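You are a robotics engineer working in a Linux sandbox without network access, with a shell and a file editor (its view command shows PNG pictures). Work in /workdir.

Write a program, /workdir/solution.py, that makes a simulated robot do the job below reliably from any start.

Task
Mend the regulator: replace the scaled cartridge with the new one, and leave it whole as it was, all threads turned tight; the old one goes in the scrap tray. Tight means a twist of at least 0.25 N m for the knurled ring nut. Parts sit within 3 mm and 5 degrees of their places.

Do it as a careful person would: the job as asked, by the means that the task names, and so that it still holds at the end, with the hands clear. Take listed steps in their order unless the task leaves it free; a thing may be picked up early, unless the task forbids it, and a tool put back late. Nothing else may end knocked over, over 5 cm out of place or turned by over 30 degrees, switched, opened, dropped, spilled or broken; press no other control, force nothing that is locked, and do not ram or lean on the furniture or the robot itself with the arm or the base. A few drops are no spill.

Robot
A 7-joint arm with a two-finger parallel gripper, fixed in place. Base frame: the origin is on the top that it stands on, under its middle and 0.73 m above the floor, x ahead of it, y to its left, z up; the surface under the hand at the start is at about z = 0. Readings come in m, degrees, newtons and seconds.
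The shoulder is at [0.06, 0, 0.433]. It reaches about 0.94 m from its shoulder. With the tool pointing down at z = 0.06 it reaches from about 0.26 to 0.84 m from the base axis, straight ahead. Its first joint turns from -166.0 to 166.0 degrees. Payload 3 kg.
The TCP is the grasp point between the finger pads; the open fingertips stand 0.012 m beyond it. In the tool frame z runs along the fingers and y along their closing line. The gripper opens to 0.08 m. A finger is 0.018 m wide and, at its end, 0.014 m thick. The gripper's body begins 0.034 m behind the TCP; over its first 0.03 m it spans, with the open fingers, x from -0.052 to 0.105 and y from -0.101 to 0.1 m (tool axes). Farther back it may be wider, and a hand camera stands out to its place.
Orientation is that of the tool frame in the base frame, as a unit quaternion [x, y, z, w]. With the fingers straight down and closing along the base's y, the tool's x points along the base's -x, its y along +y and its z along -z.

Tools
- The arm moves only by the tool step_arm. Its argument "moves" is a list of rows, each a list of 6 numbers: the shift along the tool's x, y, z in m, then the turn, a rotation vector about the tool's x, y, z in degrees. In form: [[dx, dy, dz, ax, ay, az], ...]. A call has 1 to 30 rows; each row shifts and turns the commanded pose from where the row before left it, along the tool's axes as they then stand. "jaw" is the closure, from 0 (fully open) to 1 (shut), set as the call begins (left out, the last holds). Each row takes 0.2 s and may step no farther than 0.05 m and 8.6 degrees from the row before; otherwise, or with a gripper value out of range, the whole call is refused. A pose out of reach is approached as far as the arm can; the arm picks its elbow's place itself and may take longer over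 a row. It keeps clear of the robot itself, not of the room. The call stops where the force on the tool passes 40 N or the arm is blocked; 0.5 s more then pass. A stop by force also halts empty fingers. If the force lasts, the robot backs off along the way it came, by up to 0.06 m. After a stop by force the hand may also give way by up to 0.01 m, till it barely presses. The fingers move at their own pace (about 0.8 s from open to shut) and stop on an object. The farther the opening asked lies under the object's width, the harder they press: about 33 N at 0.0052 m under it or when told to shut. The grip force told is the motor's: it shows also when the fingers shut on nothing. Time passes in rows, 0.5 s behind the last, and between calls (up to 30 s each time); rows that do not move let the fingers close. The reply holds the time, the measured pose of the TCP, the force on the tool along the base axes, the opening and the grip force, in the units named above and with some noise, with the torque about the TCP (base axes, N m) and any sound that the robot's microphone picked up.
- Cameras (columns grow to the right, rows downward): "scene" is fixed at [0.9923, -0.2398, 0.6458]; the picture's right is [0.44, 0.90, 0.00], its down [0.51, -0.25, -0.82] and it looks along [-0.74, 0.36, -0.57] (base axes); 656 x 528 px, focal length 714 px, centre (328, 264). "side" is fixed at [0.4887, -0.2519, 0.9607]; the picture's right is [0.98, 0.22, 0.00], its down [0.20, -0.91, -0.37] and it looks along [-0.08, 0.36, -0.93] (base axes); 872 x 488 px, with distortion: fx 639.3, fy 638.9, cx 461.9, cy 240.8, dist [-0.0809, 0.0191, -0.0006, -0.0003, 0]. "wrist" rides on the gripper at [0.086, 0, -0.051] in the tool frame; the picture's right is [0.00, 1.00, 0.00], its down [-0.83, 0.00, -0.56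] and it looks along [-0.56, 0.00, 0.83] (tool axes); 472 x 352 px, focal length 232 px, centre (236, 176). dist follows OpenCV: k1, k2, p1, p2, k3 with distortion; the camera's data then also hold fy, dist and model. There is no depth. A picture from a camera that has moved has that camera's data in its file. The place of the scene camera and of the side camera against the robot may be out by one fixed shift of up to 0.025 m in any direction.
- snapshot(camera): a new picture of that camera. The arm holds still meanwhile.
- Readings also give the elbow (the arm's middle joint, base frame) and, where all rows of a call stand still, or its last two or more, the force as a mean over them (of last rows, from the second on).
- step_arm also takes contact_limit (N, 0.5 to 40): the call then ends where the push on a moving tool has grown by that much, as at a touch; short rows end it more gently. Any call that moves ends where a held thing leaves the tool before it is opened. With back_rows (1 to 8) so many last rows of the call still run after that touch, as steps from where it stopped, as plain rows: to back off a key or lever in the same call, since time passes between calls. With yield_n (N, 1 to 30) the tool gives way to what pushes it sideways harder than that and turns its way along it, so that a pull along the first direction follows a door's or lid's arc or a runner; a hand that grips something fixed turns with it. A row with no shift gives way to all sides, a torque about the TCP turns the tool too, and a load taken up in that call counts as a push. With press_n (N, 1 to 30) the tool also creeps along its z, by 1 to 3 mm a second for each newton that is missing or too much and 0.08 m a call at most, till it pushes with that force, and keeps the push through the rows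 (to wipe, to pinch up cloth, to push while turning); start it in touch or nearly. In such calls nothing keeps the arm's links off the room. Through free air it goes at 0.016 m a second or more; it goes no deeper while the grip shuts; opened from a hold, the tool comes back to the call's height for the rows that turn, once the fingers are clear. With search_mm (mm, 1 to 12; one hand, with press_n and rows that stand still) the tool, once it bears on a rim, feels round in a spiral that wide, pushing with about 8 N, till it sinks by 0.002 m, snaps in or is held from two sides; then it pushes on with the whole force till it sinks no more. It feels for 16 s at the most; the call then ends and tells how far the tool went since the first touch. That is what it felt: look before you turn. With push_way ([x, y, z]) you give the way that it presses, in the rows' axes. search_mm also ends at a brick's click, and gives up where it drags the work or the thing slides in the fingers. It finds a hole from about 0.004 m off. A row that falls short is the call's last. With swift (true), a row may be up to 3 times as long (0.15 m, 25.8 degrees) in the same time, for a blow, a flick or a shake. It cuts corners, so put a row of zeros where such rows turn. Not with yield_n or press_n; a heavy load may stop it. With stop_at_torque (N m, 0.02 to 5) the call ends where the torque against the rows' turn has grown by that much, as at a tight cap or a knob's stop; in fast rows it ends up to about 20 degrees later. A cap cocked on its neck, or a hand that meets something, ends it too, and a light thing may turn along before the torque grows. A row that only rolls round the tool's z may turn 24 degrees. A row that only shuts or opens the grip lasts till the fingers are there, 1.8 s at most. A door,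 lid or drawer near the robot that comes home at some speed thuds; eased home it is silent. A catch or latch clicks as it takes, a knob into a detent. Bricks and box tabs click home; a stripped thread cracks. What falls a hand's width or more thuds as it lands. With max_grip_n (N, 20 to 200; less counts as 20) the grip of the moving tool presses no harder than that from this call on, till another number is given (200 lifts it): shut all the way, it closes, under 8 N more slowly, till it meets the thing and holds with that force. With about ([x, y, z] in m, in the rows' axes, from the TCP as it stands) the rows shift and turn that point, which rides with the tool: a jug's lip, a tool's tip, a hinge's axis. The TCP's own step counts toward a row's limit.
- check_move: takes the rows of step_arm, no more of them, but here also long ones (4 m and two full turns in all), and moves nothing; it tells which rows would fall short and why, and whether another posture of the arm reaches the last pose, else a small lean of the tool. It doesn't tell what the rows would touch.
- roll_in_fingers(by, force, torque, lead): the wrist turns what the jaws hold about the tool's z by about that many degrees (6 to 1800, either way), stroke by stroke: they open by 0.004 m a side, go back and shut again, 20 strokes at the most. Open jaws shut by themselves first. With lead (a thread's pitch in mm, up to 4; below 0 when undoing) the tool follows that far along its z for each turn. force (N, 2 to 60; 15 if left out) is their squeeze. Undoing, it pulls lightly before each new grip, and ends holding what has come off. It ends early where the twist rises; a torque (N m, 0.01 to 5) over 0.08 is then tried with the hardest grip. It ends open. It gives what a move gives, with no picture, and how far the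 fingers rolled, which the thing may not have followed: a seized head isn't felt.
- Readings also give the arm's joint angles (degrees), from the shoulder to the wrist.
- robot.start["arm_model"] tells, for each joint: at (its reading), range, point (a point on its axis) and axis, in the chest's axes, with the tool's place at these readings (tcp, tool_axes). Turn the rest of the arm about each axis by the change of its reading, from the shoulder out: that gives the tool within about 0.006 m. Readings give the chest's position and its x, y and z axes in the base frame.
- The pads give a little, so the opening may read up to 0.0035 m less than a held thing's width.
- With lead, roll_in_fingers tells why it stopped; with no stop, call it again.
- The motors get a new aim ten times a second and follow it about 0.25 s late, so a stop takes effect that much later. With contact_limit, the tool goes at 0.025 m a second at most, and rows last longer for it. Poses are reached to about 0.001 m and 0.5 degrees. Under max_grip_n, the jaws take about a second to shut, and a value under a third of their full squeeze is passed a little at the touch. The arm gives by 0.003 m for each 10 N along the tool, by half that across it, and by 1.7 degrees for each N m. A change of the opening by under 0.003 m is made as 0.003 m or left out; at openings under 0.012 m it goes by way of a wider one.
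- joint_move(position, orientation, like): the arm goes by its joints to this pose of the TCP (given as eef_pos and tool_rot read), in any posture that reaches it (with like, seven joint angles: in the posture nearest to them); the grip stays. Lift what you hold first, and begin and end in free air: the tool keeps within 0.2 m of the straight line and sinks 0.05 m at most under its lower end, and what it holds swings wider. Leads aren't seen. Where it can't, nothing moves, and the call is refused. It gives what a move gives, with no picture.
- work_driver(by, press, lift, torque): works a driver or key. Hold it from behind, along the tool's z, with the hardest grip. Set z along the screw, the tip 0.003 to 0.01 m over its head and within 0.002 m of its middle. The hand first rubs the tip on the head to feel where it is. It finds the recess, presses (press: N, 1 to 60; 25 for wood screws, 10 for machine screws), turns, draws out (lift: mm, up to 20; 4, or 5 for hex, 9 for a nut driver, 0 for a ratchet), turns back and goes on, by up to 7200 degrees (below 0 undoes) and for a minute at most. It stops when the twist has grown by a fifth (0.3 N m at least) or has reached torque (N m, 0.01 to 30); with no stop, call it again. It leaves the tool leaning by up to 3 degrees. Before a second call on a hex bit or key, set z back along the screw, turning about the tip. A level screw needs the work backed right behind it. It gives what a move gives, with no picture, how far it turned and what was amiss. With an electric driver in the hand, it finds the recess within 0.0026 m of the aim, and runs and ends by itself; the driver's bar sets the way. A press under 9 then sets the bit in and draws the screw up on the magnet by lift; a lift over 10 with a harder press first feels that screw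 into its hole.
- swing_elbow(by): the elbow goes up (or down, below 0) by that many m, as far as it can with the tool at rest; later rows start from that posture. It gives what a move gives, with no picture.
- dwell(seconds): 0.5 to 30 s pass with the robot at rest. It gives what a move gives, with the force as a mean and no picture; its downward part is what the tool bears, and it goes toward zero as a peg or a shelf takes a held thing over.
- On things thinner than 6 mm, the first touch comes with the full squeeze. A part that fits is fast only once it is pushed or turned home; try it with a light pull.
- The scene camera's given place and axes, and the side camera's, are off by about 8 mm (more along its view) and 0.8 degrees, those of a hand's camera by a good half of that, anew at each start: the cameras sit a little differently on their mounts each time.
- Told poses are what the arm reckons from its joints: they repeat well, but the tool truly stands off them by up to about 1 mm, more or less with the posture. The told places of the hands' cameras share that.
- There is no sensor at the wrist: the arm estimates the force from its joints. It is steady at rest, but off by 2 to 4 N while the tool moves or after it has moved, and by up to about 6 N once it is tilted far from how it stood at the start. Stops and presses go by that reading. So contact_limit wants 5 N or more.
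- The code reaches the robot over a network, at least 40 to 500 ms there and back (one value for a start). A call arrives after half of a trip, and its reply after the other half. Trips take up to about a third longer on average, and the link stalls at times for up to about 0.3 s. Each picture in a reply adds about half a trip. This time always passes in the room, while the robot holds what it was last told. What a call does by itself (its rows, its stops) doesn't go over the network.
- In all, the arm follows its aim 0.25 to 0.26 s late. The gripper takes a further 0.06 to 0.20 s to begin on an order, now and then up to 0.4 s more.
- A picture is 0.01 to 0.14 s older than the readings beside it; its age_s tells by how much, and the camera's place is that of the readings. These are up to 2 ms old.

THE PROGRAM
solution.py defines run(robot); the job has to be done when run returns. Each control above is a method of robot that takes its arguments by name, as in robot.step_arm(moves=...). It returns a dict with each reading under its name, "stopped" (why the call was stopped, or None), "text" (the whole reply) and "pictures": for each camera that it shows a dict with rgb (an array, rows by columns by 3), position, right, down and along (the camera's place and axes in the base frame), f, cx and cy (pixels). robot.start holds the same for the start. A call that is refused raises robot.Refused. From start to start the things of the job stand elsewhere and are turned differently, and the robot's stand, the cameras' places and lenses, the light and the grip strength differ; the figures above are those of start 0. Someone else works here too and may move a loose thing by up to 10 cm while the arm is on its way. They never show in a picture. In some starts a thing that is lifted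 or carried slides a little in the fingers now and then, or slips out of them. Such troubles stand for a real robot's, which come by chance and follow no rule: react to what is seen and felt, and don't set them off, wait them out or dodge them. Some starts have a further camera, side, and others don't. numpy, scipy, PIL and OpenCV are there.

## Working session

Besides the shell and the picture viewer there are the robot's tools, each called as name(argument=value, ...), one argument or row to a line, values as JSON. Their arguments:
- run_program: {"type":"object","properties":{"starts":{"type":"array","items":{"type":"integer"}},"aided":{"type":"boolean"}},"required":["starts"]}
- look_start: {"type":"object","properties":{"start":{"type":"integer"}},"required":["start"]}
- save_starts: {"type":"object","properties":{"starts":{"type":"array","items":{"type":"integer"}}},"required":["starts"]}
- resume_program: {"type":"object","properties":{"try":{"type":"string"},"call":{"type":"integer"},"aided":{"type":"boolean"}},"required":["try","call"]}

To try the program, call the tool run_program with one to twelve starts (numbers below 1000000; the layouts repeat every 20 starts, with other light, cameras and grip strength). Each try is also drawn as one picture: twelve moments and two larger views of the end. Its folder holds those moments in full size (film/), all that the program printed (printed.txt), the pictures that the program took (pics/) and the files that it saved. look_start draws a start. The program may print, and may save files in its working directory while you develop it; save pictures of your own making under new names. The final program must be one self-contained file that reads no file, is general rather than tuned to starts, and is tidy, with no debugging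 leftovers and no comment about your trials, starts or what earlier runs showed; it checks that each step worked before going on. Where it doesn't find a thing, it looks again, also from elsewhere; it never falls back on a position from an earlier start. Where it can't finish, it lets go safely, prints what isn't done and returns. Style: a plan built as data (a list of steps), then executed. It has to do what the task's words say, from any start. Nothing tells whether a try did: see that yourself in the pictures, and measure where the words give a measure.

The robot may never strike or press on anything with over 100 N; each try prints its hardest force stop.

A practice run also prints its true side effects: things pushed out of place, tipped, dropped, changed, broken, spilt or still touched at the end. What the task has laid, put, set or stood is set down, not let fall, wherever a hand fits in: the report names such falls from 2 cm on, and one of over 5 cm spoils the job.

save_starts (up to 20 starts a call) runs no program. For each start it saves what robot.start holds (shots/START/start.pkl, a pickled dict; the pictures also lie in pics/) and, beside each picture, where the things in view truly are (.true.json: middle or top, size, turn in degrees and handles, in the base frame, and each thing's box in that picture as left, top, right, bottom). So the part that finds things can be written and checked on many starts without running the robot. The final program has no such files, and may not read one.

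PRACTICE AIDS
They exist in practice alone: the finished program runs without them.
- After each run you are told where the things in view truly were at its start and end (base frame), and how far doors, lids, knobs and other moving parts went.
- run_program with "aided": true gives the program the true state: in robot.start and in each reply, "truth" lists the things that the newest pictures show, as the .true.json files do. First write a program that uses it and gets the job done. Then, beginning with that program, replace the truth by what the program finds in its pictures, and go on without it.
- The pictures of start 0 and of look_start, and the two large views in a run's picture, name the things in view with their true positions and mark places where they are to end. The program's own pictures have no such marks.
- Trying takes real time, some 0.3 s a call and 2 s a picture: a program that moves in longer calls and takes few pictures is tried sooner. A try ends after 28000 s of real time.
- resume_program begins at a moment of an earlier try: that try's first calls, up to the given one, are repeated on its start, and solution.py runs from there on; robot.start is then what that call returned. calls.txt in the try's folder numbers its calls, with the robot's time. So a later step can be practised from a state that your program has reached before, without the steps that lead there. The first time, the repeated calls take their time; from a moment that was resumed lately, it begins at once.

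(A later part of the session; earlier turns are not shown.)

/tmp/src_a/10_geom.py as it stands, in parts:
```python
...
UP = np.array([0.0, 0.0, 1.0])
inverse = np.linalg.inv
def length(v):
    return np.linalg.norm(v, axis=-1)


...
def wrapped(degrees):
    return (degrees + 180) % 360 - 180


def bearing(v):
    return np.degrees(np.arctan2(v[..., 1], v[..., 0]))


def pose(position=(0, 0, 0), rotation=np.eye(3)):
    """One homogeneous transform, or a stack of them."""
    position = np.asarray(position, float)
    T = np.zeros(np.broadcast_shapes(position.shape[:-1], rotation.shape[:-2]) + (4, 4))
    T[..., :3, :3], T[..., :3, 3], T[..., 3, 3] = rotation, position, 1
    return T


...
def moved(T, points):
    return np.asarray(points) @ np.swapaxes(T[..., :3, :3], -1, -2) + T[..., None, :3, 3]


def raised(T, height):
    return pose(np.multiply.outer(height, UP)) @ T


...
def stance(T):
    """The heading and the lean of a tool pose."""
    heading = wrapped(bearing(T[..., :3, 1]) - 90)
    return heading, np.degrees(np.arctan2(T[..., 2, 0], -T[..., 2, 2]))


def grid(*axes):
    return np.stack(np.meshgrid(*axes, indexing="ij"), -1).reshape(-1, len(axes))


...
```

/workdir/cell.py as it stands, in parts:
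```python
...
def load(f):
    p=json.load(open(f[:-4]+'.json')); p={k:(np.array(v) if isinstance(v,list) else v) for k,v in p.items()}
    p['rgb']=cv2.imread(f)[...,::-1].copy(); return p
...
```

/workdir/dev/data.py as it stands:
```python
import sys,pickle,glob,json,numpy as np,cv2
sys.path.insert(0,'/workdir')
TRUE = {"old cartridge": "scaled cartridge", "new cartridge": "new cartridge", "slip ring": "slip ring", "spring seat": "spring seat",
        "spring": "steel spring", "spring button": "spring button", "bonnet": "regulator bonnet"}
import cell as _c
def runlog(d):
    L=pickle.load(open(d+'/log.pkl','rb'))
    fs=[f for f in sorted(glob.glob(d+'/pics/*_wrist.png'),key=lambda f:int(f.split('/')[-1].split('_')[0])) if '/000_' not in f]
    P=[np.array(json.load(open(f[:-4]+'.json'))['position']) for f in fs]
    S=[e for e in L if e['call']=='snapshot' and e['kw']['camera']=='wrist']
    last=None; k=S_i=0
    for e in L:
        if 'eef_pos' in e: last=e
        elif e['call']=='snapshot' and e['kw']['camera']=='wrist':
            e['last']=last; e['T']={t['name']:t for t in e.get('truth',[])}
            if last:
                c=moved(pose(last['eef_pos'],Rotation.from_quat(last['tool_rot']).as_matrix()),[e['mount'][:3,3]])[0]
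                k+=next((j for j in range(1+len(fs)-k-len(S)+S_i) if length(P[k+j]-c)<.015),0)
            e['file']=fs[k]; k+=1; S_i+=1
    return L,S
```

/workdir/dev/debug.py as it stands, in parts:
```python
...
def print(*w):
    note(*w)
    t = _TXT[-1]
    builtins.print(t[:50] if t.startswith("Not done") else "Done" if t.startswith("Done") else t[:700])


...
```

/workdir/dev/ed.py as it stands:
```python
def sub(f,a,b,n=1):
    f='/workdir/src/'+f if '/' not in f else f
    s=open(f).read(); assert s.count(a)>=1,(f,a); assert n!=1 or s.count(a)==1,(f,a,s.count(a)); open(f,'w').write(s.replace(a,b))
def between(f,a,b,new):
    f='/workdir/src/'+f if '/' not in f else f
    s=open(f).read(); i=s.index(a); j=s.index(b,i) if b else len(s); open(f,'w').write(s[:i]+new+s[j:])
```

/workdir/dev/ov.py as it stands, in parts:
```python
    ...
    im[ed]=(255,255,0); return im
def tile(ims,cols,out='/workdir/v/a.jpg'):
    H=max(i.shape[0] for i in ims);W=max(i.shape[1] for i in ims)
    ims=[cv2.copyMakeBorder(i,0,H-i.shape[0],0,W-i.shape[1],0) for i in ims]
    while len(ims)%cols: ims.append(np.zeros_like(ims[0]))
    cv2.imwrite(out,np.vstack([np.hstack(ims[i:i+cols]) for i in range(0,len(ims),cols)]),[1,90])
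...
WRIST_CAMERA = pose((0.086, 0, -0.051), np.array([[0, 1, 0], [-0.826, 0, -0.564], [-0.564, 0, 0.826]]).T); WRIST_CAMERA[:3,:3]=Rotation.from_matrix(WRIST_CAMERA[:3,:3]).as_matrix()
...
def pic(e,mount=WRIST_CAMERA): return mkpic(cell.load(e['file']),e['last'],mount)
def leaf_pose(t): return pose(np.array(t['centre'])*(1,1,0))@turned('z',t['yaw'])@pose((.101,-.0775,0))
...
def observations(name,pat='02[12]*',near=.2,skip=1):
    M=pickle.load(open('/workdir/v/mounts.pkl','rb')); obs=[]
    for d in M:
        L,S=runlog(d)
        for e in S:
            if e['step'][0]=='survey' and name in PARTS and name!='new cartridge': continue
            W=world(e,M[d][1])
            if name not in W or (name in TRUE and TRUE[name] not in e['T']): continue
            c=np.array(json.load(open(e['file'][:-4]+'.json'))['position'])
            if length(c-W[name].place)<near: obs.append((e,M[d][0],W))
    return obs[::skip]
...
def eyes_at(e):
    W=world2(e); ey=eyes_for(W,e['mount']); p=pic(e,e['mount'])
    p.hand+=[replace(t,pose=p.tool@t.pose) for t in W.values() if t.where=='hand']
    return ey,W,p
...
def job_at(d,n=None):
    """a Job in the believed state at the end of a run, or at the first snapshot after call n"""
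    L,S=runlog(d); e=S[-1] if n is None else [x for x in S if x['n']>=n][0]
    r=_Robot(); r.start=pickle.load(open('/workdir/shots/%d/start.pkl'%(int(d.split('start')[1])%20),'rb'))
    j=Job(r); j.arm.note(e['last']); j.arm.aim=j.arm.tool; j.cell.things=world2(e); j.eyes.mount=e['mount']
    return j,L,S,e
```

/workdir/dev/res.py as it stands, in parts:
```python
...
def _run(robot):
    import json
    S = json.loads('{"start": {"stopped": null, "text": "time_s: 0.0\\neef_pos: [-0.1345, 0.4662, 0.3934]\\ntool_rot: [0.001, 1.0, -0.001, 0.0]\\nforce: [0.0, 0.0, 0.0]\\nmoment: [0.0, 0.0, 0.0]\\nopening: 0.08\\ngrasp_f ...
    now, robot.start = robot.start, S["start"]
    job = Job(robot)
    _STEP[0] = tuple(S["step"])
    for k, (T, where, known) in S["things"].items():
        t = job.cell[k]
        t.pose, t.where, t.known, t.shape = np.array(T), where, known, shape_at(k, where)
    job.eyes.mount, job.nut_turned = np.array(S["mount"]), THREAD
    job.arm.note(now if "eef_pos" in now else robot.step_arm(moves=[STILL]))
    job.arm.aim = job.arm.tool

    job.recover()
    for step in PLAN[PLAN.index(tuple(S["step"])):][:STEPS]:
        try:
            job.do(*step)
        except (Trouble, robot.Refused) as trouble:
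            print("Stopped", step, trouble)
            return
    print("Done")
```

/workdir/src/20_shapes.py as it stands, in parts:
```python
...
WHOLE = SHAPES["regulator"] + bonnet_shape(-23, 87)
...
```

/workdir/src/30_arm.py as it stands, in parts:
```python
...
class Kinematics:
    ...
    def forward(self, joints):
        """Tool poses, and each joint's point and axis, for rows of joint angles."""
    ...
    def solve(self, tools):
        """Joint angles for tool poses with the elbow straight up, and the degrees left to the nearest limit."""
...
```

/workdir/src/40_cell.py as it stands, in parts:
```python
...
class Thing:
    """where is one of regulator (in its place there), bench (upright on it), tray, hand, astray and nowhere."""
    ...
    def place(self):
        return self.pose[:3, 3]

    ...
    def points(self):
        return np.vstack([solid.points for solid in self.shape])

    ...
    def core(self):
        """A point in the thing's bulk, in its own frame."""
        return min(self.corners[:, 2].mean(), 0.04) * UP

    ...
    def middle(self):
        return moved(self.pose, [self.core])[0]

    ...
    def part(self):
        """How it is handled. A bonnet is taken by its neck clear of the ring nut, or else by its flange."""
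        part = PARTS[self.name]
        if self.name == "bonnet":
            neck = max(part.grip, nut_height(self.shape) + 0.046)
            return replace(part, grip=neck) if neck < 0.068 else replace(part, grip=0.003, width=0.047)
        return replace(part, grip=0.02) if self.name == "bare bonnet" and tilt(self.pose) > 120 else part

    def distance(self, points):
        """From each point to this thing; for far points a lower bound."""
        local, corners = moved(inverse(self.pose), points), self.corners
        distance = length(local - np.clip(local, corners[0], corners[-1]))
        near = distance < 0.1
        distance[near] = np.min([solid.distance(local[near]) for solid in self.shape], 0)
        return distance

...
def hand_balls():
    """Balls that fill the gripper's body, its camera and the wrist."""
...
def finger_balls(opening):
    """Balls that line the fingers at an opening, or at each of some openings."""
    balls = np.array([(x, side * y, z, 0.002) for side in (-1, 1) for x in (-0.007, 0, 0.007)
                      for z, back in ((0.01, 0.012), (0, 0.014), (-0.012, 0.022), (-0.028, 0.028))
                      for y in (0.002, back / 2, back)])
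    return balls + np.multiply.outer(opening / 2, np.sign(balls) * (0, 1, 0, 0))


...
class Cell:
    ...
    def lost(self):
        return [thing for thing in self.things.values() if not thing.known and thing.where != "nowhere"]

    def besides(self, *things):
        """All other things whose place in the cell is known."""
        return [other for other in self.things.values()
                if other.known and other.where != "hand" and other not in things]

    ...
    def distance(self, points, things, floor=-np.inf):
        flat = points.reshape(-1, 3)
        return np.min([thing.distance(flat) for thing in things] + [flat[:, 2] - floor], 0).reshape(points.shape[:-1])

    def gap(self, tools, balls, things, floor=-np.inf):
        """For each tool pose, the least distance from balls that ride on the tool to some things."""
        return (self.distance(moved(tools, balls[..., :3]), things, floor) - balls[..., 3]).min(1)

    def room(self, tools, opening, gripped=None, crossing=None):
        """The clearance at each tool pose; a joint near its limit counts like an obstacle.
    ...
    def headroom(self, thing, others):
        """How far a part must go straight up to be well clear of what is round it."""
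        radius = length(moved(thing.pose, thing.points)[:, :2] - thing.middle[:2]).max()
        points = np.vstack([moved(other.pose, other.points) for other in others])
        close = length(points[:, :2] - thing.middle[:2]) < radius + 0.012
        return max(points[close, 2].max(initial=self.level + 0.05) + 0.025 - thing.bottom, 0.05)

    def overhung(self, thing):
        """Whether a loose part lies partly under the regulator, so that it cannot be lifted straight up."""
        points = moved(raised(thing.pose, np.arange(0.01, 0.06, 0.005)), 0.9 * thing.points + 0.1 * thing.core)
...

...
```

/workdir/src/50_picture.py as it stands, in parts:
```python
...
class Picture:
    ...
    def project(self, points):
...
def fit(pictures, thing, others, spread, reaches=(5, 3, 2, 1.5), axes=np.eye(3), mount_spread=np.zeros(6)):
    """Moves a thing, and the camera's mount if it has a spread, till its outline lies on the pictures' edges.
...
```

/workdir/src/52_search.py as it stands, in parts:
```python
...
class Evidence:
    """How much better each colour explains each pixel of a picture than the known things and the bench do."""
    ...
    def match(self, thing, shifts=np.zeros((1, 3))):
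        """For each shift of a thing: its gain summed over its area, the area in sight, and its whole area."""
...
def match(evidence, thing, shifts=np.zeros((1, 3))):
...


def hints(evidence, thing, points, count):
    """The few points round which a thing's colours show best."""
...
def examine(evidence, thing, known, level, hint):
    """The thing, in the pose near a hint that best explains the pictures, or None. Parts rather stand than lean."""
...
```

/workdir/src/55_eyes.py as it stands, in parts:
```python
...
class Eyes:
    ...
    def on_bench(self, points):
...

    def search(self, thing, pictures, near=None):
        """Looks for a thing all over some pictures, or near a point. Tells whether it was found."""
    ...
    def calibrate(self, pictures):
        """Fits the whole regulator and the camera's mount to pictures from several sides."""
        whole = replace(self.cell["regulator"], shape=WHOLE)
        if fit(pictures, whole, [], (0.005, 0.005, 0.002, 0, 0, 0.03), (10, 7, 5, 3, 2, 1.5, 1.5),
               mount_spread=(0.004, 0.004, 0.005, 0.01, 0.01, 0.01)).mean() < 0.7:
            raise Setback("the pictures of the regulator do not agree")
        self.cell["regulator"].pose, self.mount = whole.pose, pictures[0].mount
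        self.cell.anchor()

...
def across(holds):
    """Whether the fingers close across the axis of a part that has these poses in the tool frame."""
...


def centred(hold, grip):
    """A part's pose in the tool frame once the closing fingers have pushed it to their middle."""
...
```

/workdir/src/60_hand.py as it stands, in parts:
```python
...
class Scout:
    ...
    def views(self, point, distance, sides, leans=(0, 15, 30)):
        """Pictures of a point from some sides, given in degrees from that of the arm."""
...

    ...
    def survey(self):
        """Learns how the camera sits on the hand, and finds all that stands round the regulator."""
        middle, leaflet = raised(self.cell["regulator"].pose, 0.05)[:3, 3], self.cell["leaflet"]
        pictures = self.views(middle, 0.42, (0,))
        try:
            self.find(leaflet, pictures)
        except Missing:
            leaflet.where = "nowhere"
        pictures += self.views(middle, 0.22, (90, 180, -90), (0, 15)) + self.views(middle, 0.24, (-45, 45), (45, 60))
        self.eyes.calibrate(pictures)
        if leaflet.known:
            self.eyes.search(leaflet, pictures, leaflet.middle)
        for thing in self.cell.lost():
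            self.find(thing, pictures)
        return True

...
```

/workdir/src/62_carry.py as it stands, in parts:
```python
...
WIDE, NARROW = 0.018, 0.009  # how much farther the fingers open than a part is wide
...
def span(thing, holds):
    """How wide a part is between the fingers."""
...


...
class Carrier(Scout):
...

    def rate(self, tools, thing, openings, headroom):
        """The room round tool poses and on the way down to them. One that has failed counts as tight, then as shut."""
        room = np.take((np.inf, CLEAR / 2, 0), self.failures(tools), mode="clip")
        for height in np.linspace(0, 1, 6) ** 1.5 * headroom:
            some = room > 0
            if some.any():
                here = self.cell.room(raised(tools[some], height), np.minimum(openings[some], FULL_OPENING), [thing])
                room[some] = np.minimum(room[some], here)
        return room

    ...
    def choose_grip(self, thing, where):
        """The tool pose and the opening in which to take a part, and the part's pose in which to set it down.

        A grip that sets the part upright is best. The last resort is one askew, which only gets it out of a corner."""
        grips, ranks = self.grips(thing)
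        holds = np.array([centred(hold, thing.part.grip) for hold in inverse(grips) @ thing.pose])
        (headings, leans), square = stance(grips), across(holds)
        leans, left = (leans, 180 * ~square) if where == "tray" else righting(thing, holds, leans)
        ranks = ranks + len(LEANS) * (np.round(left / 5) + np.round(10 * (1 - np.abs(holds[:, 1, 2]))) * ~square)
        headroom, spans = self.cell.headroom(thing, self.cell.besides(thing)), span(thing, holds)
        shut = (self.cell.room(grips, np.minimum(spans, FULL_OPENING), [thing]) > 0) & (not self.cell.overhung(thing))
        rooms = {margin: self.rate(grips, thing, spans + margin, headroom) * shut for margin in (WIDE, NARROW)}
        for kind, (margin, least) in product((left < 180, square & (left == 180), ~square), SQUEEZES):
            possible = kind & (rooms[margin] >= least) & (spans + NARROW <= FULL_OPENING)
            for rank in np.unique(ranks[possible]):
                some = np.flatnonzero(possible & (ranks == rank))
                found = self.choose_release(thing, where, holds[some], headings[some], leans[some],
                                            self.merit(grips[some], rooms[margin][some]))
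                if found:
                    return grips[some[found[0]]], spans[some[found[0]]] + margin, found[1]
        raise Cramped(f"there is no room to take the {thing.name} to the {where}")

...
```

```bash
cd /workdir && for f in runs/0[3-6]*/log.txt; do l=$(grep -m1 calibrate $f); [ -n "$l" ] && echo "$(basename $(dirname $f)) $(echo $l | sed -E 's/regulator \[[^]]*\]//')"; done | awk '{s=$1; sub(/.*start/,"",s); print s%20, $0}' | sort -n | cut -c1-110
```

```text
0 032_start120 19 calibrate 0.92  [500, 55, 0] tilt 0 [0.0018 0.0025 0.0018]
0 052_start200 19 calibrate 0.92  [500, 55, 1] tilt 0 [-0.0036 0.002 0.0062]
0 058_start220 19 calibrate 0.95  [500, 54, 0] tilt 0 [ 0.0011 -0.0003 0.0074]
1 032_start121 19 calibrate 0.94  [244, 393, 1] tilt 0 [ 0.0056 -0.0001 0.0043]
1 052_start201 19 calibrate 0.93  [244, 392, 1] tilt 0 [-0.001 0.0018 0.0015]
1 058_start221 19 calibrate 0.91  [244, 392, 0] tilt 0 [-0.003 0.001 0.0108]
2 032_start122 19 calibrate 0.93  [501, 55, 1] tilt 0 [0.0027 0.0005 0.0044]
2 052_start202 19 calibrate 0.94  [501, 56, 1] tilt 0 [-0.0035 0.0032 0.0034]
2 060_start222 19 calibrate 0.9  [500, 55, 1] tilt 0 [0.0012 0.0015 0.0032]
2 062_start242 19 calibrate 0.93  [500, 55, 0] tilt 0 [-0.0021 0.0014 0.0021]
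3 032_start123 19 calibrate 0.88  [450, 105, 1] tilt 0 [-0.001 0.0015 0.0035]
3 052_start203 19 calibrate 0.91  [451, 105, 1] tilt 0 [ 0.0019 -0.0001 0.0092]
3 060_start223 19 calibrate 0.94  [451, 105, 1] tilt 0 [-0.0068 -0.0043 0.0026]
3 062_start243 19 calibrate 0.92  [450, 106, 1] tilt 0 [-0.0019 0.0022 0.0079]
4 033_start124 19 calibrate 0.93  [393, -174, 1] tilt 0 [0.003 0.0003 0.0023]
4 052_start204 19 calibrate 0.95  [393, -173, 0] tilt 0 [ 0.0025 -0.0025 -0.0038]
4 061_start224 19 calibrate 0.8  [392, -173, -1] tilt 0 [-0.0025 0.0032 0.0034]
4 062_start244 19 calibrate 0.93  [392, -174, 0] tilt 0 [0.0012 0.0035 0.0072]
5 033_start125 13 calibrate 0.94  [206, 249, 0] tilt 0 [-0.0002 0.0026 0.002 ]
5 052_start205 21 calibrate 0.88  [205, 249, 1] tilt 0 [ 0.0021 -0.0021 0.0013]
5 061_start225 13 calibrate 0.94  [205, 250, 1] tilt 0 [-0.0058 0.0016 0.0099]
5 062_start245 13 calibrate 0.92  [204, 251, 4] tilt 0 [-0.0024 -0.0016 0.0014]
6 033_start126 19 calibrate 0.93  [244, 463, 0] tilt 0 [ 0.0016 -0.0046 0.0073]
6 052_start206 19 calibrate 0.9  [244, 463, 0] tilt 0 [-0.0059 0.0007 -0.0011]
6 061_start226 19 calibrate 0.84  [243, 464, 0] tilt 0 [ 0.0025 0.0031 -0.0017]
6 062_start246 19 calibrate 0.89  [245, 464, 1] tilt 0 [ 0.001 0.0064 -0.0005]
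7 033_start127 19 calibrate 0.93  [501, 56, 1] tilt 0 [-0.0015 0.0001 0.0048]
7 052_start207 19 calibrate 0.92  [500, 55, 1] tilt 0 [0.001 0.004 0.0008]
7 061_start227 19 calibrate 0.9  [500, 54, 0] tilt 0 [ 0.001 -0.0003 0.0068]
8 033_start128 19 calibrate 0.93  [358, -209, 1] tilt 0 [ 0.0015 -0.0018 -0. ]
8 052_start208 19 calibrate 0.93  [356, -209, 0] tilt 0 [0.0036 0.0007 0.0014]
8 061_start228 19 calibrate 0.92  [357, -209, 0] tilt 0 [0.0034 0.0027 0.0017]
8 062_start248 19 calibrate 0.92  [357, -209, 0] tilt 0 [-0.0039 0.0025 0.0067]
9 033_start129 19 calibrate 0.92  [501, 205, 1] tilt 0 [0.0005 0.0067 0.0045]
9 052_start209 19 calibrate 0.92  [500, 205, 0] tilt 0 [-0.0004 0.0025 0.0035]
9 061_start229 19 calibrate 0.93  [501, 205, 0] tilt 0 [-0.0025 -0.0002 0.0004]
9 062_start249 19 calibrate 0.92  [500, 206, 0] tilt 0 [ 0.0035 0.0004 -0.0088]
10 031_start10 19 calibrate 0.93  [245, 463, 1] tilt 0 [-0.003 -0.0005 0.0079]
10 033_start130 19 calibrate 0.94  [244, 463, 0] tilt 0 [ 0.0019 -0.0045 0.0055]
10 053_start210 19 calibrate 0.94  [244, 463, 0] tilt 0 [ 0.0058 0.0028 -0.0021]
10 061_start230 19 calibrate 0.9  [244, 463, 0] tilt 0 [-0.0016 -0.0003 -0.0093]
11 031_start11 19 calibrate 0.92  [500, 105, 1] tilt 0 [ 0.0059 -0.0012 -0.0032]
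11 033_start131 19 calibrate 0.92  [500, 104, 0] tilt 0 [-0.0011 0.0002 0.0022]
11 053_start211 19 calibrate 0.88  [500, 105, 1] tilt 0 [ 0.0004 -0.0013 0.0029]
11 061_start231 19 calibrate 0.93  [500, 105, 1] tilt 0 [ 0.0006 -0.0025 -0.0063]
12 031_start12 19 calibrate 0.92  [55, -450, 1] tilt 0 [0.0016 0.0065 0.0022]
12 033_start132 19 calibrate 0.93  [55, -450, 1] tilt 0 [-0.0028 -0.0005 -0.0018]
12 053_start212 19 calibrate 0.93  [54, -451, 1] tilt 0 [ 0.0013 -0.0008 0.0048]
12 061_start232 19 calibrate 0.9  [55, -450, 1] tilt 0 [ 0.0013 -0.0011 -0.0043]
12 062_start252 19 calibrate 0.92  [55, -450, 1] tilt 0 [0.0009 0.0025 0.0018]
13 031_start13 19 calibrate 0.92  [500, 55, 0] tilt 0 [0.0033 0.0033 0.0058]
13 033_start133 19 calibrate 0.92  [500, 55, 1] tilt 0 [-0.006 -0.0017 0.0044]
13 053_start213 19 calibrate 0.91  [500, 55, 1] tilt 0 [ 0.0012 -0.0031 0.0044]
13 061_start233 19 calibrate 0.92  [500, 55, 1] tilt 0 [ 0.0025 -0.003 -0.0018]
14 033_start134 19 calibrate 0.93  [155, 401, 1] tilt 0 [-0.0022 -0.0017 0.008 ]
14 053_start214 19 calibrate 0.94  [155, 399, 0] tilt 0 [-0.0031 0.0016 0.0048]
14 061_start234 19 calibrate 0.93  [155, 400, 0] tilt 0 [0.0027 0.0028 0.0016]
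15 033_start135 15 calibrate 0.94  [286, -208, 0] tilt 0 [ 0.0007 -0.0032 -0.0009]
15 053_start215 13 calibrate 0.92  [286, -208, -1] tilt 0 [0.0006 0.0039 0.0146]
15 061_start235 13 calibrate 0.93  [286, -208, 1] tilt 0 [-0.0008 0.0004 0.0104]
16 032_start16 13 calibrate 0.92  [206, 249, 0] tilt 0 [0.0022 0.0044 0.0023]
16 058_start216 13 calibrate 0.94  [205, 250, 2] tilt 0 [ 0.0017 -0.0014 0.0025]
17 032_start17 13 calibrate 0.89  [206, 251, 0] tilt 0 [-0.003 -0.0007 0.0051]
17 058_start217 13 calibrate 0.92  [205, 250, 1] tilt 0 [ 0.0007 -0.0011 -0.0029]
18 032_start18 19 calibrate 0.92  [209, 499, 1] tilt 0 [0.0012 0.0016 0.0003]
18 058_start218 19 calibrate 0.94  [208, 499, 0] tilt 0 [-0.0002 -0.001 0.0004]
19 032_start19 19 calibrate 0.94  [156, 400, 0] tilt 0 [ 0.0002 -0.0028 0.0079]
19 058_start219 19 calibrate 0.94  [156, 401, 1] tilt 0 [-0.0019 0.0046 0.0089]
```

```bash
cd /workdir && export OMP_NUM_THREADS=1 && cat > /tmp/v.py <<'EOF'
exec(open('/workdir/dev/ov.py').read())
ims=[]
for d in ('062_start245','061_start235','061_start231','052_start205'):
    L,S=runlog('/workdir/runs/'+d)
    es=[e for e in S if e['step'][0]=='survey'][:7]
    G=S[-1]['things']['regulator'][0]
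    print(d,'bearing',bearing(G[:3,3]).round())
    for e in es:
        l=e['last']; T=pose(l['eef_pos'],Rotation.from_quat(l['tool_rot']).as_matrix()); C=T@WRIST_CAMERA
        print('  ',e['n'],np.round(stance(T)),'dist',length(C[:3,3]-G[:3,3]-.05*UP).round(2))
    if d=='062_start245': ims+=[cv2.imread(e['file']) for e in es[:6]]
tile(ims,3)
EOF
python3 /tmp/v.py
```

```text
062_start245 bearing 51.0
   5 [51. 30.] dist 0.42
   7 [171.  -0.] dist 0.38
   9 [-129.    0.] dist 0.3
   11 [36. 45.] dist 0.24
   13 [67. 45.] dist 0.24
   16 [-126.  -15.] dist 0.24
   20 [14. 15.] dist 0.24
061_start235 bearing -36.0
   5 [-37.  30.] dist 0.42
   7 [83.  0.] dist 0.31
   9 [128.  -0.] dist 0.26
   11 [-52.  45.] dist 0.24
   13 [-22.  45.] dist 0.24
   15 [-108.    0.] dist 0.3
   17 [-58.  -0.] dist 0.23
061_start231 bearing 12.0
   5 [11. 15.] dist 0.42
   7 [72.  0.] dist 0.22
   9 [162.  -0.] dist 0.22
   13 [-48.  -0.] dist 0.22
   17 [-3. 45.] dist 0.24
   19 [27. 45.] dist 0.24
   22 [-70.  -0.] dist 0.17
052_start205 bearing 51.0
   13 [50. 30.] dist 0.42
   15 [170.  -0.] dist 0.38
   17 [-130.    0.] dist 0.3
   19 [35. 45.] dist 0.24
   21 [65. 45.] dist 0.24
   23 [-126.  -15.] dist 0.26
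   26 [14. 15.] dist 0.25
```

```bash
cd /workdir && export OMP_NUM_THREADS=1 && cat > dev/bench_cal.py <<'EOF'
exec(open('/workdir/dev/ov.py').read())
import re
for d in sorted(glob.glob('/workdir/runs/0[3-6]*')):
    if int(d.split('start')[1])%20 not in eval(sys.argv[1]): continue
    try: txt=open(d+'/log.txt').read(); n=int(re.search(r'(\d+) calibrate',txt)[1]); L,S=runlog(d)
    except Exception: continue
    es=[e for e in S if e['step'][0]=='survey' and e['n']<=n]; out=[]
    for z0,sz in ((None,.002),(0,.002),(0,.001)):
        ps=[pic(e,e['mount']) for e in es]; G=es[0]['things']['regulator'][0].copy()
        if z0 is not None: G[2,3]=z0
        w=Thing('regulator',G,shape=WHOLE)
        s=fit(ps,w,[],(0.005,0.005,sz,0,0,0.03),(10,7,5,3,2,1.5,1.5),mount_spread=(0.004,0.004,0.005,0.01,0.01,0.01)).mean()
        out.append(f'{s:.2f} z {w.place[2]*1e3:5.1f} mz {(inverse(es[0]["mount"])@ps[0].mount)[2,3]*1e3:5.1f}')
    print(d[-12:],'z0 %4.1f'%(es[0]['things']['regulator'][0][2,3]*1e3),' | '.join(out),flush=True)
EOF
(timeout 550 python3 dev/bench_cal.py '(0,3,11,12)' > /tmp/o1.txt 2>&1 &); timeout 550 python3 dev/bench_cal.py '(5,15,16,17,4)'; sleep 5; cat /tmp/o1.txt
```

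```text
/032_start16 z0  0.9 0.93 z  -0.0 mz   2.4 | 0.93 z  -0.1 mz   2.4 | 0.93 z  -0.1 mz   2.4
/032_start17 z0  3.7 0.89 z   0.4 mz   5.2 | 0.90 z   0.0 mz   5.5 | 0.90 z   0.0 mz   5.5
033_start124 z0 -0.2 0.92 z   0.5 mz   2.3 | 0.92 z   0.5 mz   2.3 | 0.92 z   0.5 mz   2.4
033_start125 z0  2.3 0.94 z   0.0 mz   2.0 | 0.94 z  -0.2 mz   2.2 | 0.94 z  -0.1 mz   2.2
033_start135 z0  3.8 0.93 z  -0.2 mz  -0.7 | 0.93 z  -0.4 mz  -0.5 | 0.93 z  -0.4 mz  -0.6
052_start204 z0 -1.2 0.94 z   0.5 mz  -3.8 | 0.94 z   0.5 mz  -3.8 | 0.94 z   0.5 mz  -3.8
052_start205 z0  1.1 0.88 z   1.0 mz   1.3 | 0.88 z   0.9 mz   1.5 | 0.88 z   0.6 mz   1.7
053_start215 z0  0.8 0.92 z  -0.9 mz  14.8 | 0.92 z  -1.0 mz  14.8 | 0.92 z  -0.8 mz  14.7
058_start216 z0  5.8 0.94 z   2.0 mz   2.6 | 0.94 z   1.4 mz   3.2 | 0.94 z   1.1 mz   3.5
058_start217 z0 -1.3 0.92 z   0.7 mz  -2.9 | 0.92 z   0.8 mz  -3.0 | 0.92 z   0.6 mz  -2.8
061_start224 z0 -1.1 0.80 z  -0.6 mz   3.5 | 0.80 z  -0.5 mz   3.5 | 0.81 z  -0.5 mz   3.4
061_start225 z0  3.6 0.94 z   0.9 mz  10.0 | 0.94 z   0.6 mz  10.2 | 0.94 z   0.5 mz  10.4
061_start235 z0  4.7 0.93 z   0.6 mz  10.6 | 0.93 z   0.2 mz  10.9 | 0.93 z   0.2 mz  10.9
062_start244 z0  2.8 0.93 z   0.3 mz   7.3 | 0.93 z   0.2 mz   7.4 | 0.93 z   0.2 mz   7.4
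062_start245 z0  5.8 0.92 z   4.2 mz   1.4 | 0.92 z   3.6 mz   2.0 | 0.93 z   2.6 mz   2.8
/031_start11 z0 -0.7 0.91 z   0.5 mz  -3.1 | 0.91 z   0.5 mz  -3.1 | 0.91 z   0.5 mz  -3.1
/031_start12 z0 -1.1 0.92 z   0.5 mz   2.3 | 0.92 z   0.6 mz   2.3 | 0.92 z   0.5 mz   2.3
032_start120 z0  1.5 0.92 z   0.4 mz   1.8 | 0.92 z   0.4 mz   1.8 | 0.92 z   0.4 mz   1.9
032_start123 z0  1.0 0.87 z   0.7 mz   3.5 | 0.88 z   0.6 mz   3.5 | 0.88 z   0.6 mz   3.6
033_start131 z0 -2.8 0.91 z   0.2 mz   2.2 | 0.91 z   0.2 mz   2.1 | 0.91 z   0.2 mz   2.2
033_start132 z0  3.9 0.93 z   1.2 mz  -1.7 | 0.93 z   1.1 mz  -1.6 | 0.93 z   1.1 mz  -1.6
052_start200 z0 -1.9 0.92 z   0.5 mz   6.3 | 0.92 z   0.6 mz   6.2 | 0.92 z   0.6 mz   6.3
052_start203 z0  7.3 0.91 z   1.0 mz   9.4 | 0.92 z   0.9 mz   9.5 | 0.92 z   0.8 mz   9.5
053_start211 z0  4.7 0.88 z   1.1 mz   3.0 | 0.88 z   1.0 mz   3.1 | 0.89 z   0.9 mz   3.2
053_start212 z0  3.1 0.93 z   1.2 mz   4.9 | 0.93 z   1.2 mz   4.9 | 0.93 z   1.1 mz   5.0
058_start220 z0  7.0 0.94 z  -0.2 mz   7.5 | 0.94 z  -0.3 mz   7.6 | 0.94 z  -0.3 mz   7.6
060_start223 z0  4.9 0.94 z   0.9 mz   2.6 | 0.94 z   0.8 mz   2.6 | 0.94 z   0.7 mz   2.7
061_start231 z0  0.9 0.93 z   0.9 mz  -6.2 | 0.93 z   0.9 mz  -6.2 | 0.93 z   0.8 mz  -6.1
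061_start232 z0 -1.8 0.90 z   0.7 mz  -4.2 | 0.90 z   0.8 mz  -4.2 | 0.90 z   0.7 mz  -4.2
```

```bash
cd /workdir && export OMP_NUM_THREADS=1 && cat > /tmp/v.py <<'EOF'
exec(open('/workdir/dev/ov.py').read())
for d in ('062_start245','061_start235','061_start231','058_start218'):
    j,L,S,e=job_at('/workdir/runs/'+d,7)
    G=j.cell['regulator'].pose; middle=raised(G,.05)[:3,3]
    def travel(goal,opening=0): j.arm.aim=goal; j.arm.joints=j.cell.kinematics.solve(goal[None])[0][0]
    j.travel=travel
    j.look=lambda:(np.round(wrapped(stance(j.arm.aim)[0]-bearing(middle))),np.round(stance(j.arm.aim)[1]),length((j.arm.aim@WRIST_CAMERA)[:3,3]-middle).round(2))
    print(d,'floor',j.cell.floor)
    for args in (((90,180,-90),(0,15)),((90,180,-90,0),(0,15,-15)),((90,180,-90,0),(0,15,-15,30)),((-45,45),(45,60)),((-70,70),(45,60))):
        print('  ',args,np.array(j.views(middle,.22 if args[1][0]==0 else .24,*args)).tolist())
EOF
python3 /tmp/v.py
```

```text
062_start245 floor 0.09608676711461454
   ((90, 180, -90), (0, 15)) [[120.0, -0.0, 0.38], [-180.0, -0.0, 0.3]]
   ((90, 180, -90, 0), (0, 15, -15)) [[120.0, -15.0, 0.22], [-180.0, -15.0, 0.22]]
   ((90, 180, -90, 0), (0, 15, -15, 30)) [[60.0, 30.0, 0.22], [-180.0, -15.0, 0.22], [-60.0, 30.0, 0.22], [0.0, 30.0, 0.22]]
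   ((-45, 45), (45, 60)) [[-15.0, 45.0, 0.24], [15.0, 45.0, 0.24]]
   ((-70, 70), (45, 60)) [[-40.0, 45.0, 0.24], [40.0, 45.0, 0.24]]
061_start235 floor 0.09499125131438173
   ((90, 180, -90), (0, 15)) [[120.0, -0.0, 0.3], [165.0, -0.0, 0.26]]
   ((90, 180, -90, 0), (0, 15, -15)) [[120.0, -15.0, 0.22], [165.0, -15.0, 0.22], [0.0, 15.0, 0.22]]
   ((90, 180, -90, 0), (0, 15, -15, 30)) [[120.0, -15.0, 0.22], [165.0, -15.0, 0.22], [-60.0, 30.0, 0.22], [-15.0, 30.0, 0.22]]
   ((-45, 45), (45, 60)) [[-15.0, 45.0, 0.24], [15.0, 45.0, 0.24]]
   ((-70, 70), (45, 60)) [[-40.0, 45.0, 0.24], [40.0, 45.0, 0.24]]
061_start231 floor 0.0911513343932345
   ((90, 180, -90), (0, 15)) [[60.0, -0.0, 0.22], [150.0, -0.0, 0.22], [-60.0, -0.0, 0.22]]
   ((90, 180, -90, 0), (0, 15, -15)) [[60.0, -0.0, 0.22], [150.0, -0.0, 0.22], [-60.0, -0.0, 0.22], [-30.0, -0.0, 0.22]]
   ((90, 180, -90, 0), (0, 15, -15, 30)) [[60.0, -0.0, 0.22], [150.0, -0.0, 0.22], [-60.0, -0.0, 0.22], [-30.0, -0.0, 0.22]]
   ((-45, 45), (45, 60)) [[-15.0, 45.0, 0.24], [15.0, 45.0, 0.24]]
   ((-70, 70), (45, 60)) [[-40.0, 45.0, 0.24], [40.0, 45.0, 0.24]]
058_start218 floor 0.09101348520628672
   ((90, 180, -90), (0, 15)) [[60.0, -0.0, 0.22], [150.0, -0.0, 0.22], [-60.0, -0.0, 0.22]]
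   ((90, 180, -90, 0), (0, 15, -15)) [[60.0, -0.0, 0.22], [150.0, -0.0, 0.22], [-60.0, -0.0, 0.22], [-30.0, -0.0, 0.22]]
   ((90, 180, -90, 0), (0, 15, -15, 30)) [[60.0, -0.0, 0.22], [150.0, -0.0, 0.22], [-60.0, -0.0, 0.22], [-30.0, -0.0, 0.22]]
   ((-45, 45), (45, 60)) [[-15.0, 45.0, 0.24], [15.0, 45.0, 0.24]]
   ((-70, 70), (45, 60)) [[-40.0, 45.0, 0.24], [40.0, 45.0, 0.24]]
```

```bash
cd /workdir && export OMP_NUM_THREADS=1 && cat > /tmp/e.py <<'EOF'
exec(open('/workdir/dev/ed.py').read())
sub('src/60_hand.py','''        pictures += self.views(middle, 0.22, (90, 180, -90), (0, 15)) + self.views(middle, 0.24, (-45, 45), (45, 60))
''','''        pictures += self.views(middle, 0.22, (90, 180, -90), (0, 15, -15, 30))
        pictures += self.views(middle, 0.24, (-45, 45), (45, 60))
''')
sub('src/55_eyes.py','''        """Fits the whole regulator and the camera's mount to pictures from several sides."""
        whole = replace(self.cell["regulator"], shape=WHOLE)
        if fit(pictures, whole, [], (0.005, 0.005, 0.002, 0, 0, 0.03),''','''        """Fits the whole regulator, which stands on the robot's own top, and the camera's mount to some pictures."""
        whole = Thing("regulator", raised(self.cell["regulator"].pose, -self.cell.level), shape=WHOLE)
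        if fit(pictures, whole, [], (0.005, 0.005, 0.0007, 0, 0, 0.03),''')
EOF
python3 /tmp/e.py; cat > /tmp/v.py <<'EOF'
exec(open('/workdir/dev/ov.py').read())
for d,n,name,where in (('062_start248',270,'old cartridge','tray'),('062_start245',448,'new cartridge','bench')):
    j,L,S,e=job_at('/workdir/runs/'+d,n)
    t=j.cell[name]; t.known=True; t.where='astray'; G=j.cell['regulator'].pose
    print(d,'local',moved(inverse(G),[t.place,t.place+.075*t.pose[:3,2]]).round(3).tolist(),'overhung',j.cell.overhung(t),'lost',[x.name for x in j.cell.lost()], 'free',j.cell.distance(t.middle[None],j.cell.besides(t)))
    grips,ranks=j.grips(t); holds=np.array([centred(h,t.part.grip) for h in inverse(grips)@t.pose]); sq=across(holds); sp=span(t,holds)
    hr=j.cell.headroom(t,j.cell.besides(t)); print('headroom',hr)
    r=j.rate(grips,t,sp+NARROW,hr); m=j.cell.kinematics.solve(grips)[1]; r0=j.cell.room(grips,np.minimum(sp+NARROW,.08),[t])
    for i in np.flatnonzero(sq)[:60:3]: print('  ',np.round(stance(grips[i])),(grips[i][:3,3]*1e3).round(),'room',(r[i]*1e3).round(1),(r0[i]*1e3).round(1),'margin',m[i].round())
    ok=~sq&(sp+NARROW<=.08); print('skew best',r[ok].max())
EOF
python3 /tmp/v.py
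```

```text
062_start248 local [[-0.035, 0.049, 0.013], [0.002, 0.112, 0.03]] overhung False lost [] free [0.04498836]
headroom 0.07560602906587263
   [-166.   -0.] [ 426. -134.   34.] room -68.6 -68.6 margin -5.0
   [-166.    8.] [ 426. -134.   35.] room -149.4 -149.4 margin -107.0
   [-166.   15.] [ 426. -134.   35.] room -180.3 -180.3 margin -129.0
   [-166.   22.] [ 426. -134.   36.] room -195.4 -195.4 margin -140.0
   [-166.   30.] [ 426. -134.   36.] room -204.5 -204.5 margin -146.0
   [-166.   40.] [ 426. -134.   37.] room -211.6 -211.6 margin -151.0
   [-166.  -10.] [ 426. -134.   35.] room -65.0 -65.0 margin 13.0
   [-166.  -18.] [ 426. -134.   36.] room -72.6 -72.6 margin 22.0
   [-166.   50.] [ 426. -134.   36.] room -217.1 -217.1 margin -155.0
   [-166.   62.] [ 426. -134.   35.] room -223.3 -223.3 margin -159.0
   [14. -0.] [ 426. -134.   34.] room -68.5 -68.5 margin 20.0
   [14.  8.] [ 426. -134.   35.] room -62.2 -62.2 margin 9.0
   [14. 15.] [ 426. -134.   35.] room -70.5 -70.5 margin 23.0
   [14. 22.] [ 426. -134.   36.] room -60.7 -60.7 margin 34.0
   [14. 30.] [ 426. -134.   36.] room -73.9 -73.9 margin 42.0
   [14. 40.] [ 426. -134.   37.] room -50.5 -50.5 margin 50.0
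   [ 14. -10.] [ 426. -134.   35.] room -54.2 -54.2 margin -34.0
   [ 14. -18.] [ 426. -134.   36.] room -75.0 -75.0 margin -35.0
   [14. 50.] [ 426. -134.   36.] room -31.3 -31.3 margin 51.0
   [14. 62.] [ 426. -134.   35.] room -29.0 -29.0 margin 44.0
skew best -0.0028630758819108808
062_start245 local [[-0.04, -0.047, 0.01], [-0.01, -0.114, 0.028]] overhung False lost [] free [0.04388236]
headroom 0.07848909690132229
   [24. -0.] [102. 265.  35.] room -21.0 -21.0 margin 9.0
   [24.  8.] [102. 265.  36.] room -36.1 -36.1 margin -26.0
   [24. 15.] [102. 265.  37.] room -21.0 -21.0 margin -10.0
   [24. 22.] [102. 265.  37.] room -21.0 -21.0 margin 3.0
   [24. 30.] [102. 265.  38.] room -17.7 -17.7 margin 17.0
   [24. 40.] [102. 265.  38.] room -10.7 -10.7 margin 27.0
   [ 24. -10.] [102. 265.  36.] room -101.6 -101.6 margin -73.0
   [ 24. -18.] [102. 265.  37.] room -101.3 -101.3 margin -72.0
   [24. 50.] [102. 265.  37.] room -10.1 -10.1 margin 32.0
   [24. 62.] [102. 265.  36.] room -25.9 -25.9 margin 39.0
   [-156.   -0.] [102. 265.  35.] room -21.0 -21.0 margin 9.0
   [-156.    8.] [102. 265.  36.] room -57.2 -57.2 margin -41.0
   [-156.   15.] [102. 265.  37.] room -42.8 -42.8 margin -31.0
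   [-156.   22.] [102. 265.  37.] room -28.7 -28.7 margin -21.0
   [-156.   30.] [102. 265.  38.] room -21.0 -21.0 margin -9.0
   [-156.   40.] [102. 265.  38.] room -23.1 -23.1 margin 5.0
   [-156.  -10.] [102. 265.  36.] room -29.5 -29.5 margin -21.0
   [-156.  -18.] [102. 265.  37.] room -21.0 -21.0 margin -4.0
   [-156.   50.] [102. 265.  37.] room -30.2 -30.2 margin 19.0
   [-156.   62.] [102. 265.  36.] room -48.0 -48.0 margin 23.0
skew best -0.002741780490629408
```

```bash
cd /workdir && export OMP_NUM_THREADS=1 && head -14 runs/062_start248/log.txt | cut -c1-150; cat > /tmp/v.py <<'EOF'
exec(open('/workdir/dev/ov.py').read())
for d,n,name,H in (('062_start248',270,'old cartridge',14),('062_start245',448,'new cartridge',24)):
    j,L,S,e=job_at('/workdir/runs/'+d,n)
    t=j.cell[name]; t.known=True; t.where='astray'
    print({x.name:(x.place*1e3).round().tolist() for x in j.cell.besides()})
    grips,ranks=j.grips(t); h,l=stance(grips)
    for lean in (0,40):
        g=grips[np.argmin(np.abs(wrapped(h-H))+np.abs(l-lean))][None]
        joints,m=j.cell.kinematics.solve(g); _,points,axes=j.cell.kinematics.forward(joints)
        fore=np.linspace(points[:,5],points[:,3],6,axis=1); fore=np.hstack([fore,fore[:,:3]+.065*axes[:,5:6]])
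        for o in j.cell.besides(t):
            v=[j.cell.gap(g,hand_balls(),[o])[0],j.cell.gap(g,finger_balls(.02),[o])[0],j.cell.distance(fore,[o]).min()-.075]
            if min(v)<.01: print(d,lean,o.name,(np.array(v)*1e3).round(1))
EOF
python3 /tmp/v.py
```

```text
      3 search 2 True regulator [0.86 1.43 0.37] [354, -211, 3] tilt 0 cpu 2
find_regulator call 3 t 2 cpu 2 [11, -28, 0, 142, 0, 81, 1]
      5 search 1 True leaflet [0.61 0.38 0.63] [328, 164, 3] tilt 0 cpu 1
    5 found bench leaflet [0.61 0.38 0.63] [328, 164, 3] tilt 0
      19 calibrate 0.92 regulator [0.61 0.38 0.63] [357, -209, 0] tilt 0 [-0.0039  0.0025  0.0067]
      19 search 6 False leaflet [ 0.1  -0.37  0.32] [328, 164, 3] tilt 0 cpu 2
      19 search 6 True tray [0.74 2.61 0.76] [254, 10, 0] tilt 0 cpu 5
    19 found bench tray [0.74 2.61 0.76] [254, 10, 0] tilt 0
      19 search 6 True new cartridge [0.86 1.53 0.64] [502, -333, 2] tilt 0 off (3.1, 0) cpu 31
      27 search 9 True new cartridge [0.85 1.33 1.  ] [503, -335, 1] tilt 0 off (0.9, 0) cpu 9
    27 found bench new cartridge [0.85 1.33 1.  ] [503, -335, 0] tilt 0 off (1.0, 0)
survey call 27 t 67 cpu 52 [-38, 32, 0, 125, 0, 22, -84]
unscrew call 72 t 195 cpu 1 [-35, 46, 0, 105, 0, 89, 0]
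    72 grip bonnet [-15.  -0.] 0.055  -> bench [ 0.272 -0.294  0.   ] tilt 0 cpu 1.8
{'stand': [0.0, 0.0, 0.0], 'walls': [357.0, -209.0, 0.0], 'regulator': [358.0, -208.0, 0.0], 'tray': [254.0, 10.0, 0.0], 'leaflet': [328.0, 164.0, 3.0], 'old cartridge': [367.0, -149.0, 14.0], 'new cartridge': [506.0, -318.0, 0.0], 'slip ring': [260.0, -421.0, 0.0], 'spring seat': [602.0, -208.0, 0.0], 'spring': [429.0, -393.0, 0.0], 'spring button': [344.0, -365.0, 0.0], 'bonnet': [273.0, -295.0, 0.0]}
062_start248 0 leaflet [-40.7  94.9 -68.5]
062_start248 40 leaflet [-32.7  87.2 -50.5]
{'stand': [0.0, 0.0, 0.0], 'walls': [204.0, 251.0, 4.0], 'regulator': [204.0, 249.0, 4.0], 'tray': [263.0, 520.0, 4.0], 'leaflet': [426.0, 310.0, 4.0], 'old cartridge': [263.0, 520.0, 8.0], 'new cartridge': [157.0, 290.0, 14.0], 'slip ring': [383.0, 130.0, 4.0], 'spring seat': [147.0, 449.0, 4.0], 'spring': [325.0, 369.0, 4.0], 'spring button': [299.0, 52.0, 4.0], 'bonnet': [325.0, 270.0, 4.0]}
062_start245 0 stand [-21.   -2.   14.8]
062_start245 40 stand [-10.7   5.8  31.5]
062_start245 40 regulator [  2.1  40.1 101.3]
```

```bash
cd /workdir && export OMP_NUM_THREADS=1 && cat dev/data.py | head -40; cat > /tmp/v.py <<'EOF'
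exec(open('/workdir/dev/ov.py').read())
import re
TR={}
for s in range(20):
    for f in glob.glob('/workdir/shots/%d/**/*.true.json'%s,recursive=True):
        T=json.load(open(f)); T=T if isinstance(T,list) else T.get('things',T)
        for t in T: TR.setdefault(s,{})[t['name']]=t
rows=[]
for d in sorted(glob.glob('/workdir/runs/0[3-6]*')):
    try: txt=open(d+'/log.txt').read(); n=int(re.search(r'survey call (\d+)',txt)[1]); L,S=runlog(d)
    except Exception: continue
    s=int(d.split('start')[1])%20; e=[x for x in S if x['n']>n][0]; T={}
    for x in S[:12]: T.update(x['T'])
    T={**TR[s],**T}
    if 'regulator leaflet' not in T: print(d,'no truth'); continue
    P=leaf_pose(T['regulator leaflet']); B=e['things']['leaflet'][0]; D=inverse(P)@B
    G=e['things']['regulator'][0]; R=inverse(G)@P
    st=re.findall(r'search (\d+) (\w+) leaflet (\[[^]]*\])',txt)
    rows.append((s,d[-12:],(D[:2,3]*1e3).round().tolist(),round(float(bearing(D[:3,0]))),'rel',(R[:2,3]*1e3).round().tolist(),round(float(bearing(R[:3,0]))),*[' '.join(x) for x in st]))
for r in sorted(rows):
    if np.abs(r[2]).max()>9 or abs(r[3])>2 or 'False' in str(r): print(*r)
print(len(rows)); print({r[0]:(r[5],r[6]) for r in rows})
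EOF
python3 /tmp/v.py
```

```text
import sys,pickle,glob,json,numpy as np,cv2
sys.path.insert(0,'/workdir')
TRUE = {"old cartridge": "scaled cartridge", "new cartridge": "new cartridge", "slip ring": "slip ring", "spring seat": "spring seat",
        "spring": "steel spring", "spring button": "spring button", "bonnet": "regulator bonnet"}
import cell as _c
def runlog(d):
    L=pickle.load(open(d+'/log.pkl','rb'))
    fs=[f for f in sorted(glob.glob(d+'/pics/*_wrist.png'),key=lambda f:int(f.split('/')[-1].split('_')[0])) if '/000_' not in f]
    P=[np.array(json.load(open(f[:-4]+'.json'))['position']) for f in fs]
    S=[e for e in L if e['call']=='snapshot' and e['kw']['camera']=='wrist']
    last=None; k=S_i=0
    for e in L:
        if 'eef_pos' in e: last=e
        elif e['call']=='snapshot' and e['kw']['camera']=='wrist':
            e['last']=last; e['T']={t['name']:t for t in e.get('truth',[])}
            if last:
                c=moved(pose(last['eef_pos'],Rotation.from_quat(last['tool_rot']).as_matrix()),[e['mount'][:3,3]])[0]
                k+=next((j for j in range(1+len(fs)-k-len(S)+S_i) if length(P[k+j]-c)<.015),0)
            e['file']=fs[k]; k+=1; S_i+=1
    return L,S
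1 058_start221 [-4.0, 4.0] 0 rel [12.0, 253.0] -3 1 True [0.91 1.36 0.7 ] 6 False [0.25 1.03 0.27]
7 033_start127 [2.0, 2.0] 0 rel [-186.0, 255.0] 2 1 True [0.93 1.86 0.69] 6 False [0.73 2.04 0.23]
7 052_start207 [-1.0, -3.0] 0 rel [-185.0, 256.0] 2 1 True [0.96 1.79 0.68] 6 False [0.83 2.04 0.21]
8 062_start248 [-195.0, -33.0] -180 rel [-90.0, 286.0] 3 1 True [0.61 0.38 0.63] 6 False [ 0.1  -0.37  0.32]
9 033_start129 [-8.0, -6.0] 0 rel [-225.0, 252.0] -2 1 True [0.87 1.81 0.41] 6 False [0.59 1.84 0.3 ]
9 052_start209 [6.0, 8.0] 0 rel [-224.0, 252.0] -2 1 True [0.81 1.91 0.4 ] 6 False [0.61 1.81 0.29]
9 061_start229 [3.0, 4.0] 0 rel [-226.0, 251.0] -2 1 True [0.9  2.06 0.41] 6 False [0.64 2.06 0.3 ]
15 033_start135 [1.0, -1.0] 0 rel [-6.0, 289.0] 1 1 True [0.98 1.54 0.87] 6 False [0.35 1.61 0.27]
16 /032_start16 [6.0, 4.0] 1 rel [-184.0, 276.0] 10 1 True [0.99 1.84 0.38] 5 False [0.9  2.16 0.21]
16 058_start216 [-3.0, 3.0] 0 rel [-184.0, 276.0] 10 1 True [0.98 1.88 0.35] 5 False [0.83 1.97 0.23]
18 058_start218 [3.0, 7.0] 1 rel [-226.0, 260.0] 0 1 True [0.87 1.93 0.41] 6 False [0.42 1.72 0.3 ]
68
{10: ([-160.0, 242.0], -7), 11: ([8.0, 271.0], 9), 12: ([-78.0, 250.0], 0), 13: ([-103.0, 272.0], 7), 0: ([-141.0, 230.0], 2), 1: ([12.0, 253.0], -3), 2: ([-269.0, 145.0], -9), 3: ([-135.0, 258.0], 0), 16: ([-184.0, 276.0], 10), 17: ([-113.0, 224.0], 0), 18: ([-226.0, 260.0], 0), 19: ([-110.0, 271.0], -4), 4: ([-198.0, 256.0], 6), 5: ([-61.0, 225.0], -1), 6: ([-190.0, 242.0], 5), 7: ([-184.0, 257.0], 2), 8: ([-90.0, 286.0], 3), 9: ([-224.0, 251.0], -2), 14: ([-153.0, 243.0], -8), 15: ([-6.0, 289.0], 1)}
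```

```bash
cd /workdir && export OMP_NUM_THREADS=1 && cat > /tmp/v.py <<'EOF'
exec(open('/workdir/dev/ov.py').read())
L,S=runlog('/workdir/runs/062_start248'); e=[x for x in S if x['n']==5][0]
ey,W,p=eyes_at(e); t=W['leaflet']; known=ey.cell.besides(t); ev=[Evidence(p,known,ey.on_bench)]
points=grid(*[np.arange(-0.9,0.9,0.008)]*2,ey.cell.level+t.core[2:]); points=points[ey.on_bench(points)]
P=leaf_pose(e['T']['regulator leaflet']); print('true',P[:3,3],bearing(P[:3,0]))
im=p.rgb[...,::-1].astype(np.uint8).copy()
for i,h in enumerate(hints(ev,t,points,6)):
    g=examine(ev,t,known,0,h); cv2.putText(im,str(i),tuple(p.project([h])[0].astype(int)),0,.6,(255,0,255),2)
    if g: m=match(ev,g)[:,0]; print(h.round(3),g.place.round(3),bearing(g.pose[:3,0]).round(),(m[0]/m[1]).round(2),(m[1]/m[2]).round(2))
    else: print(h.round(3),None)
cv2.imwrite('/workdir/v/a.jpg',cv2.resize(im,None,fx=2,fy=2))
EOF
python3 /tmp/v.py; for k in leaflet tray regulator; do echo $k; cat runs/0[3-6]*/log.txt | grep -E "search [0-9]+ True $k" | sed -E 's/.*\[ ?([0-9.]+) +([-0-9.]+) +([0-9.]+) *\].*/\2 \1/' | sort -n | head -8 | tr '\n' ';'; echo; done
```

```text
leaflet
0.38 0.61;0.52 0.91;0.56 0.85;0.8 0.95;0.83 0.59;0.86 0.8;0.99 0.94;1.03 0.93;
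tray
2.3 0.63;2.33 0.67;2.42 0.6;2.43 0.82;2.45 0.67;2.45 0.79;2.45 0.85;2.46 0.63;
regulator
0.66 0.9;0.78 0.79;1. 0.84;1.01 0.85;1.1 0.67;1.18 0.58;1.18 0.82;1.23 0.86;Traceback (most recent call last):
  File "/tmp/v.py", line 5, in <module>
    P=leaf_pose(e['T']['regulator leaflet']); print('true',P[:3,3],bearing(P[:3,0]))
                ~~~~~~^^^^^^^^^^^^^^^^^^^^^
KeyError: 'regulator leaflet'
```

```bash
cd /workdir && export OMP_NUM_THREADS=1 && sed -i "s/^P=leaf_pose.*//" /tmp/v.py && python3 /tmp/v.py
```

```text
[0.324 0.196 0.043] [0.323 0.166 0.003] 139.0 0.42 0.63
[0.46  0.076 0.043] [0.487 0.066 0.003] -42.0 1.18 0.64
[0.54  0.06  0.043] [0.487 0.066 0.003] -42.0 1.18 0.64
[ 0.492 -0.004  0.043] None
[0.5   0.148 0.043] None
[ 0.42  -0.228  0.043] None
```

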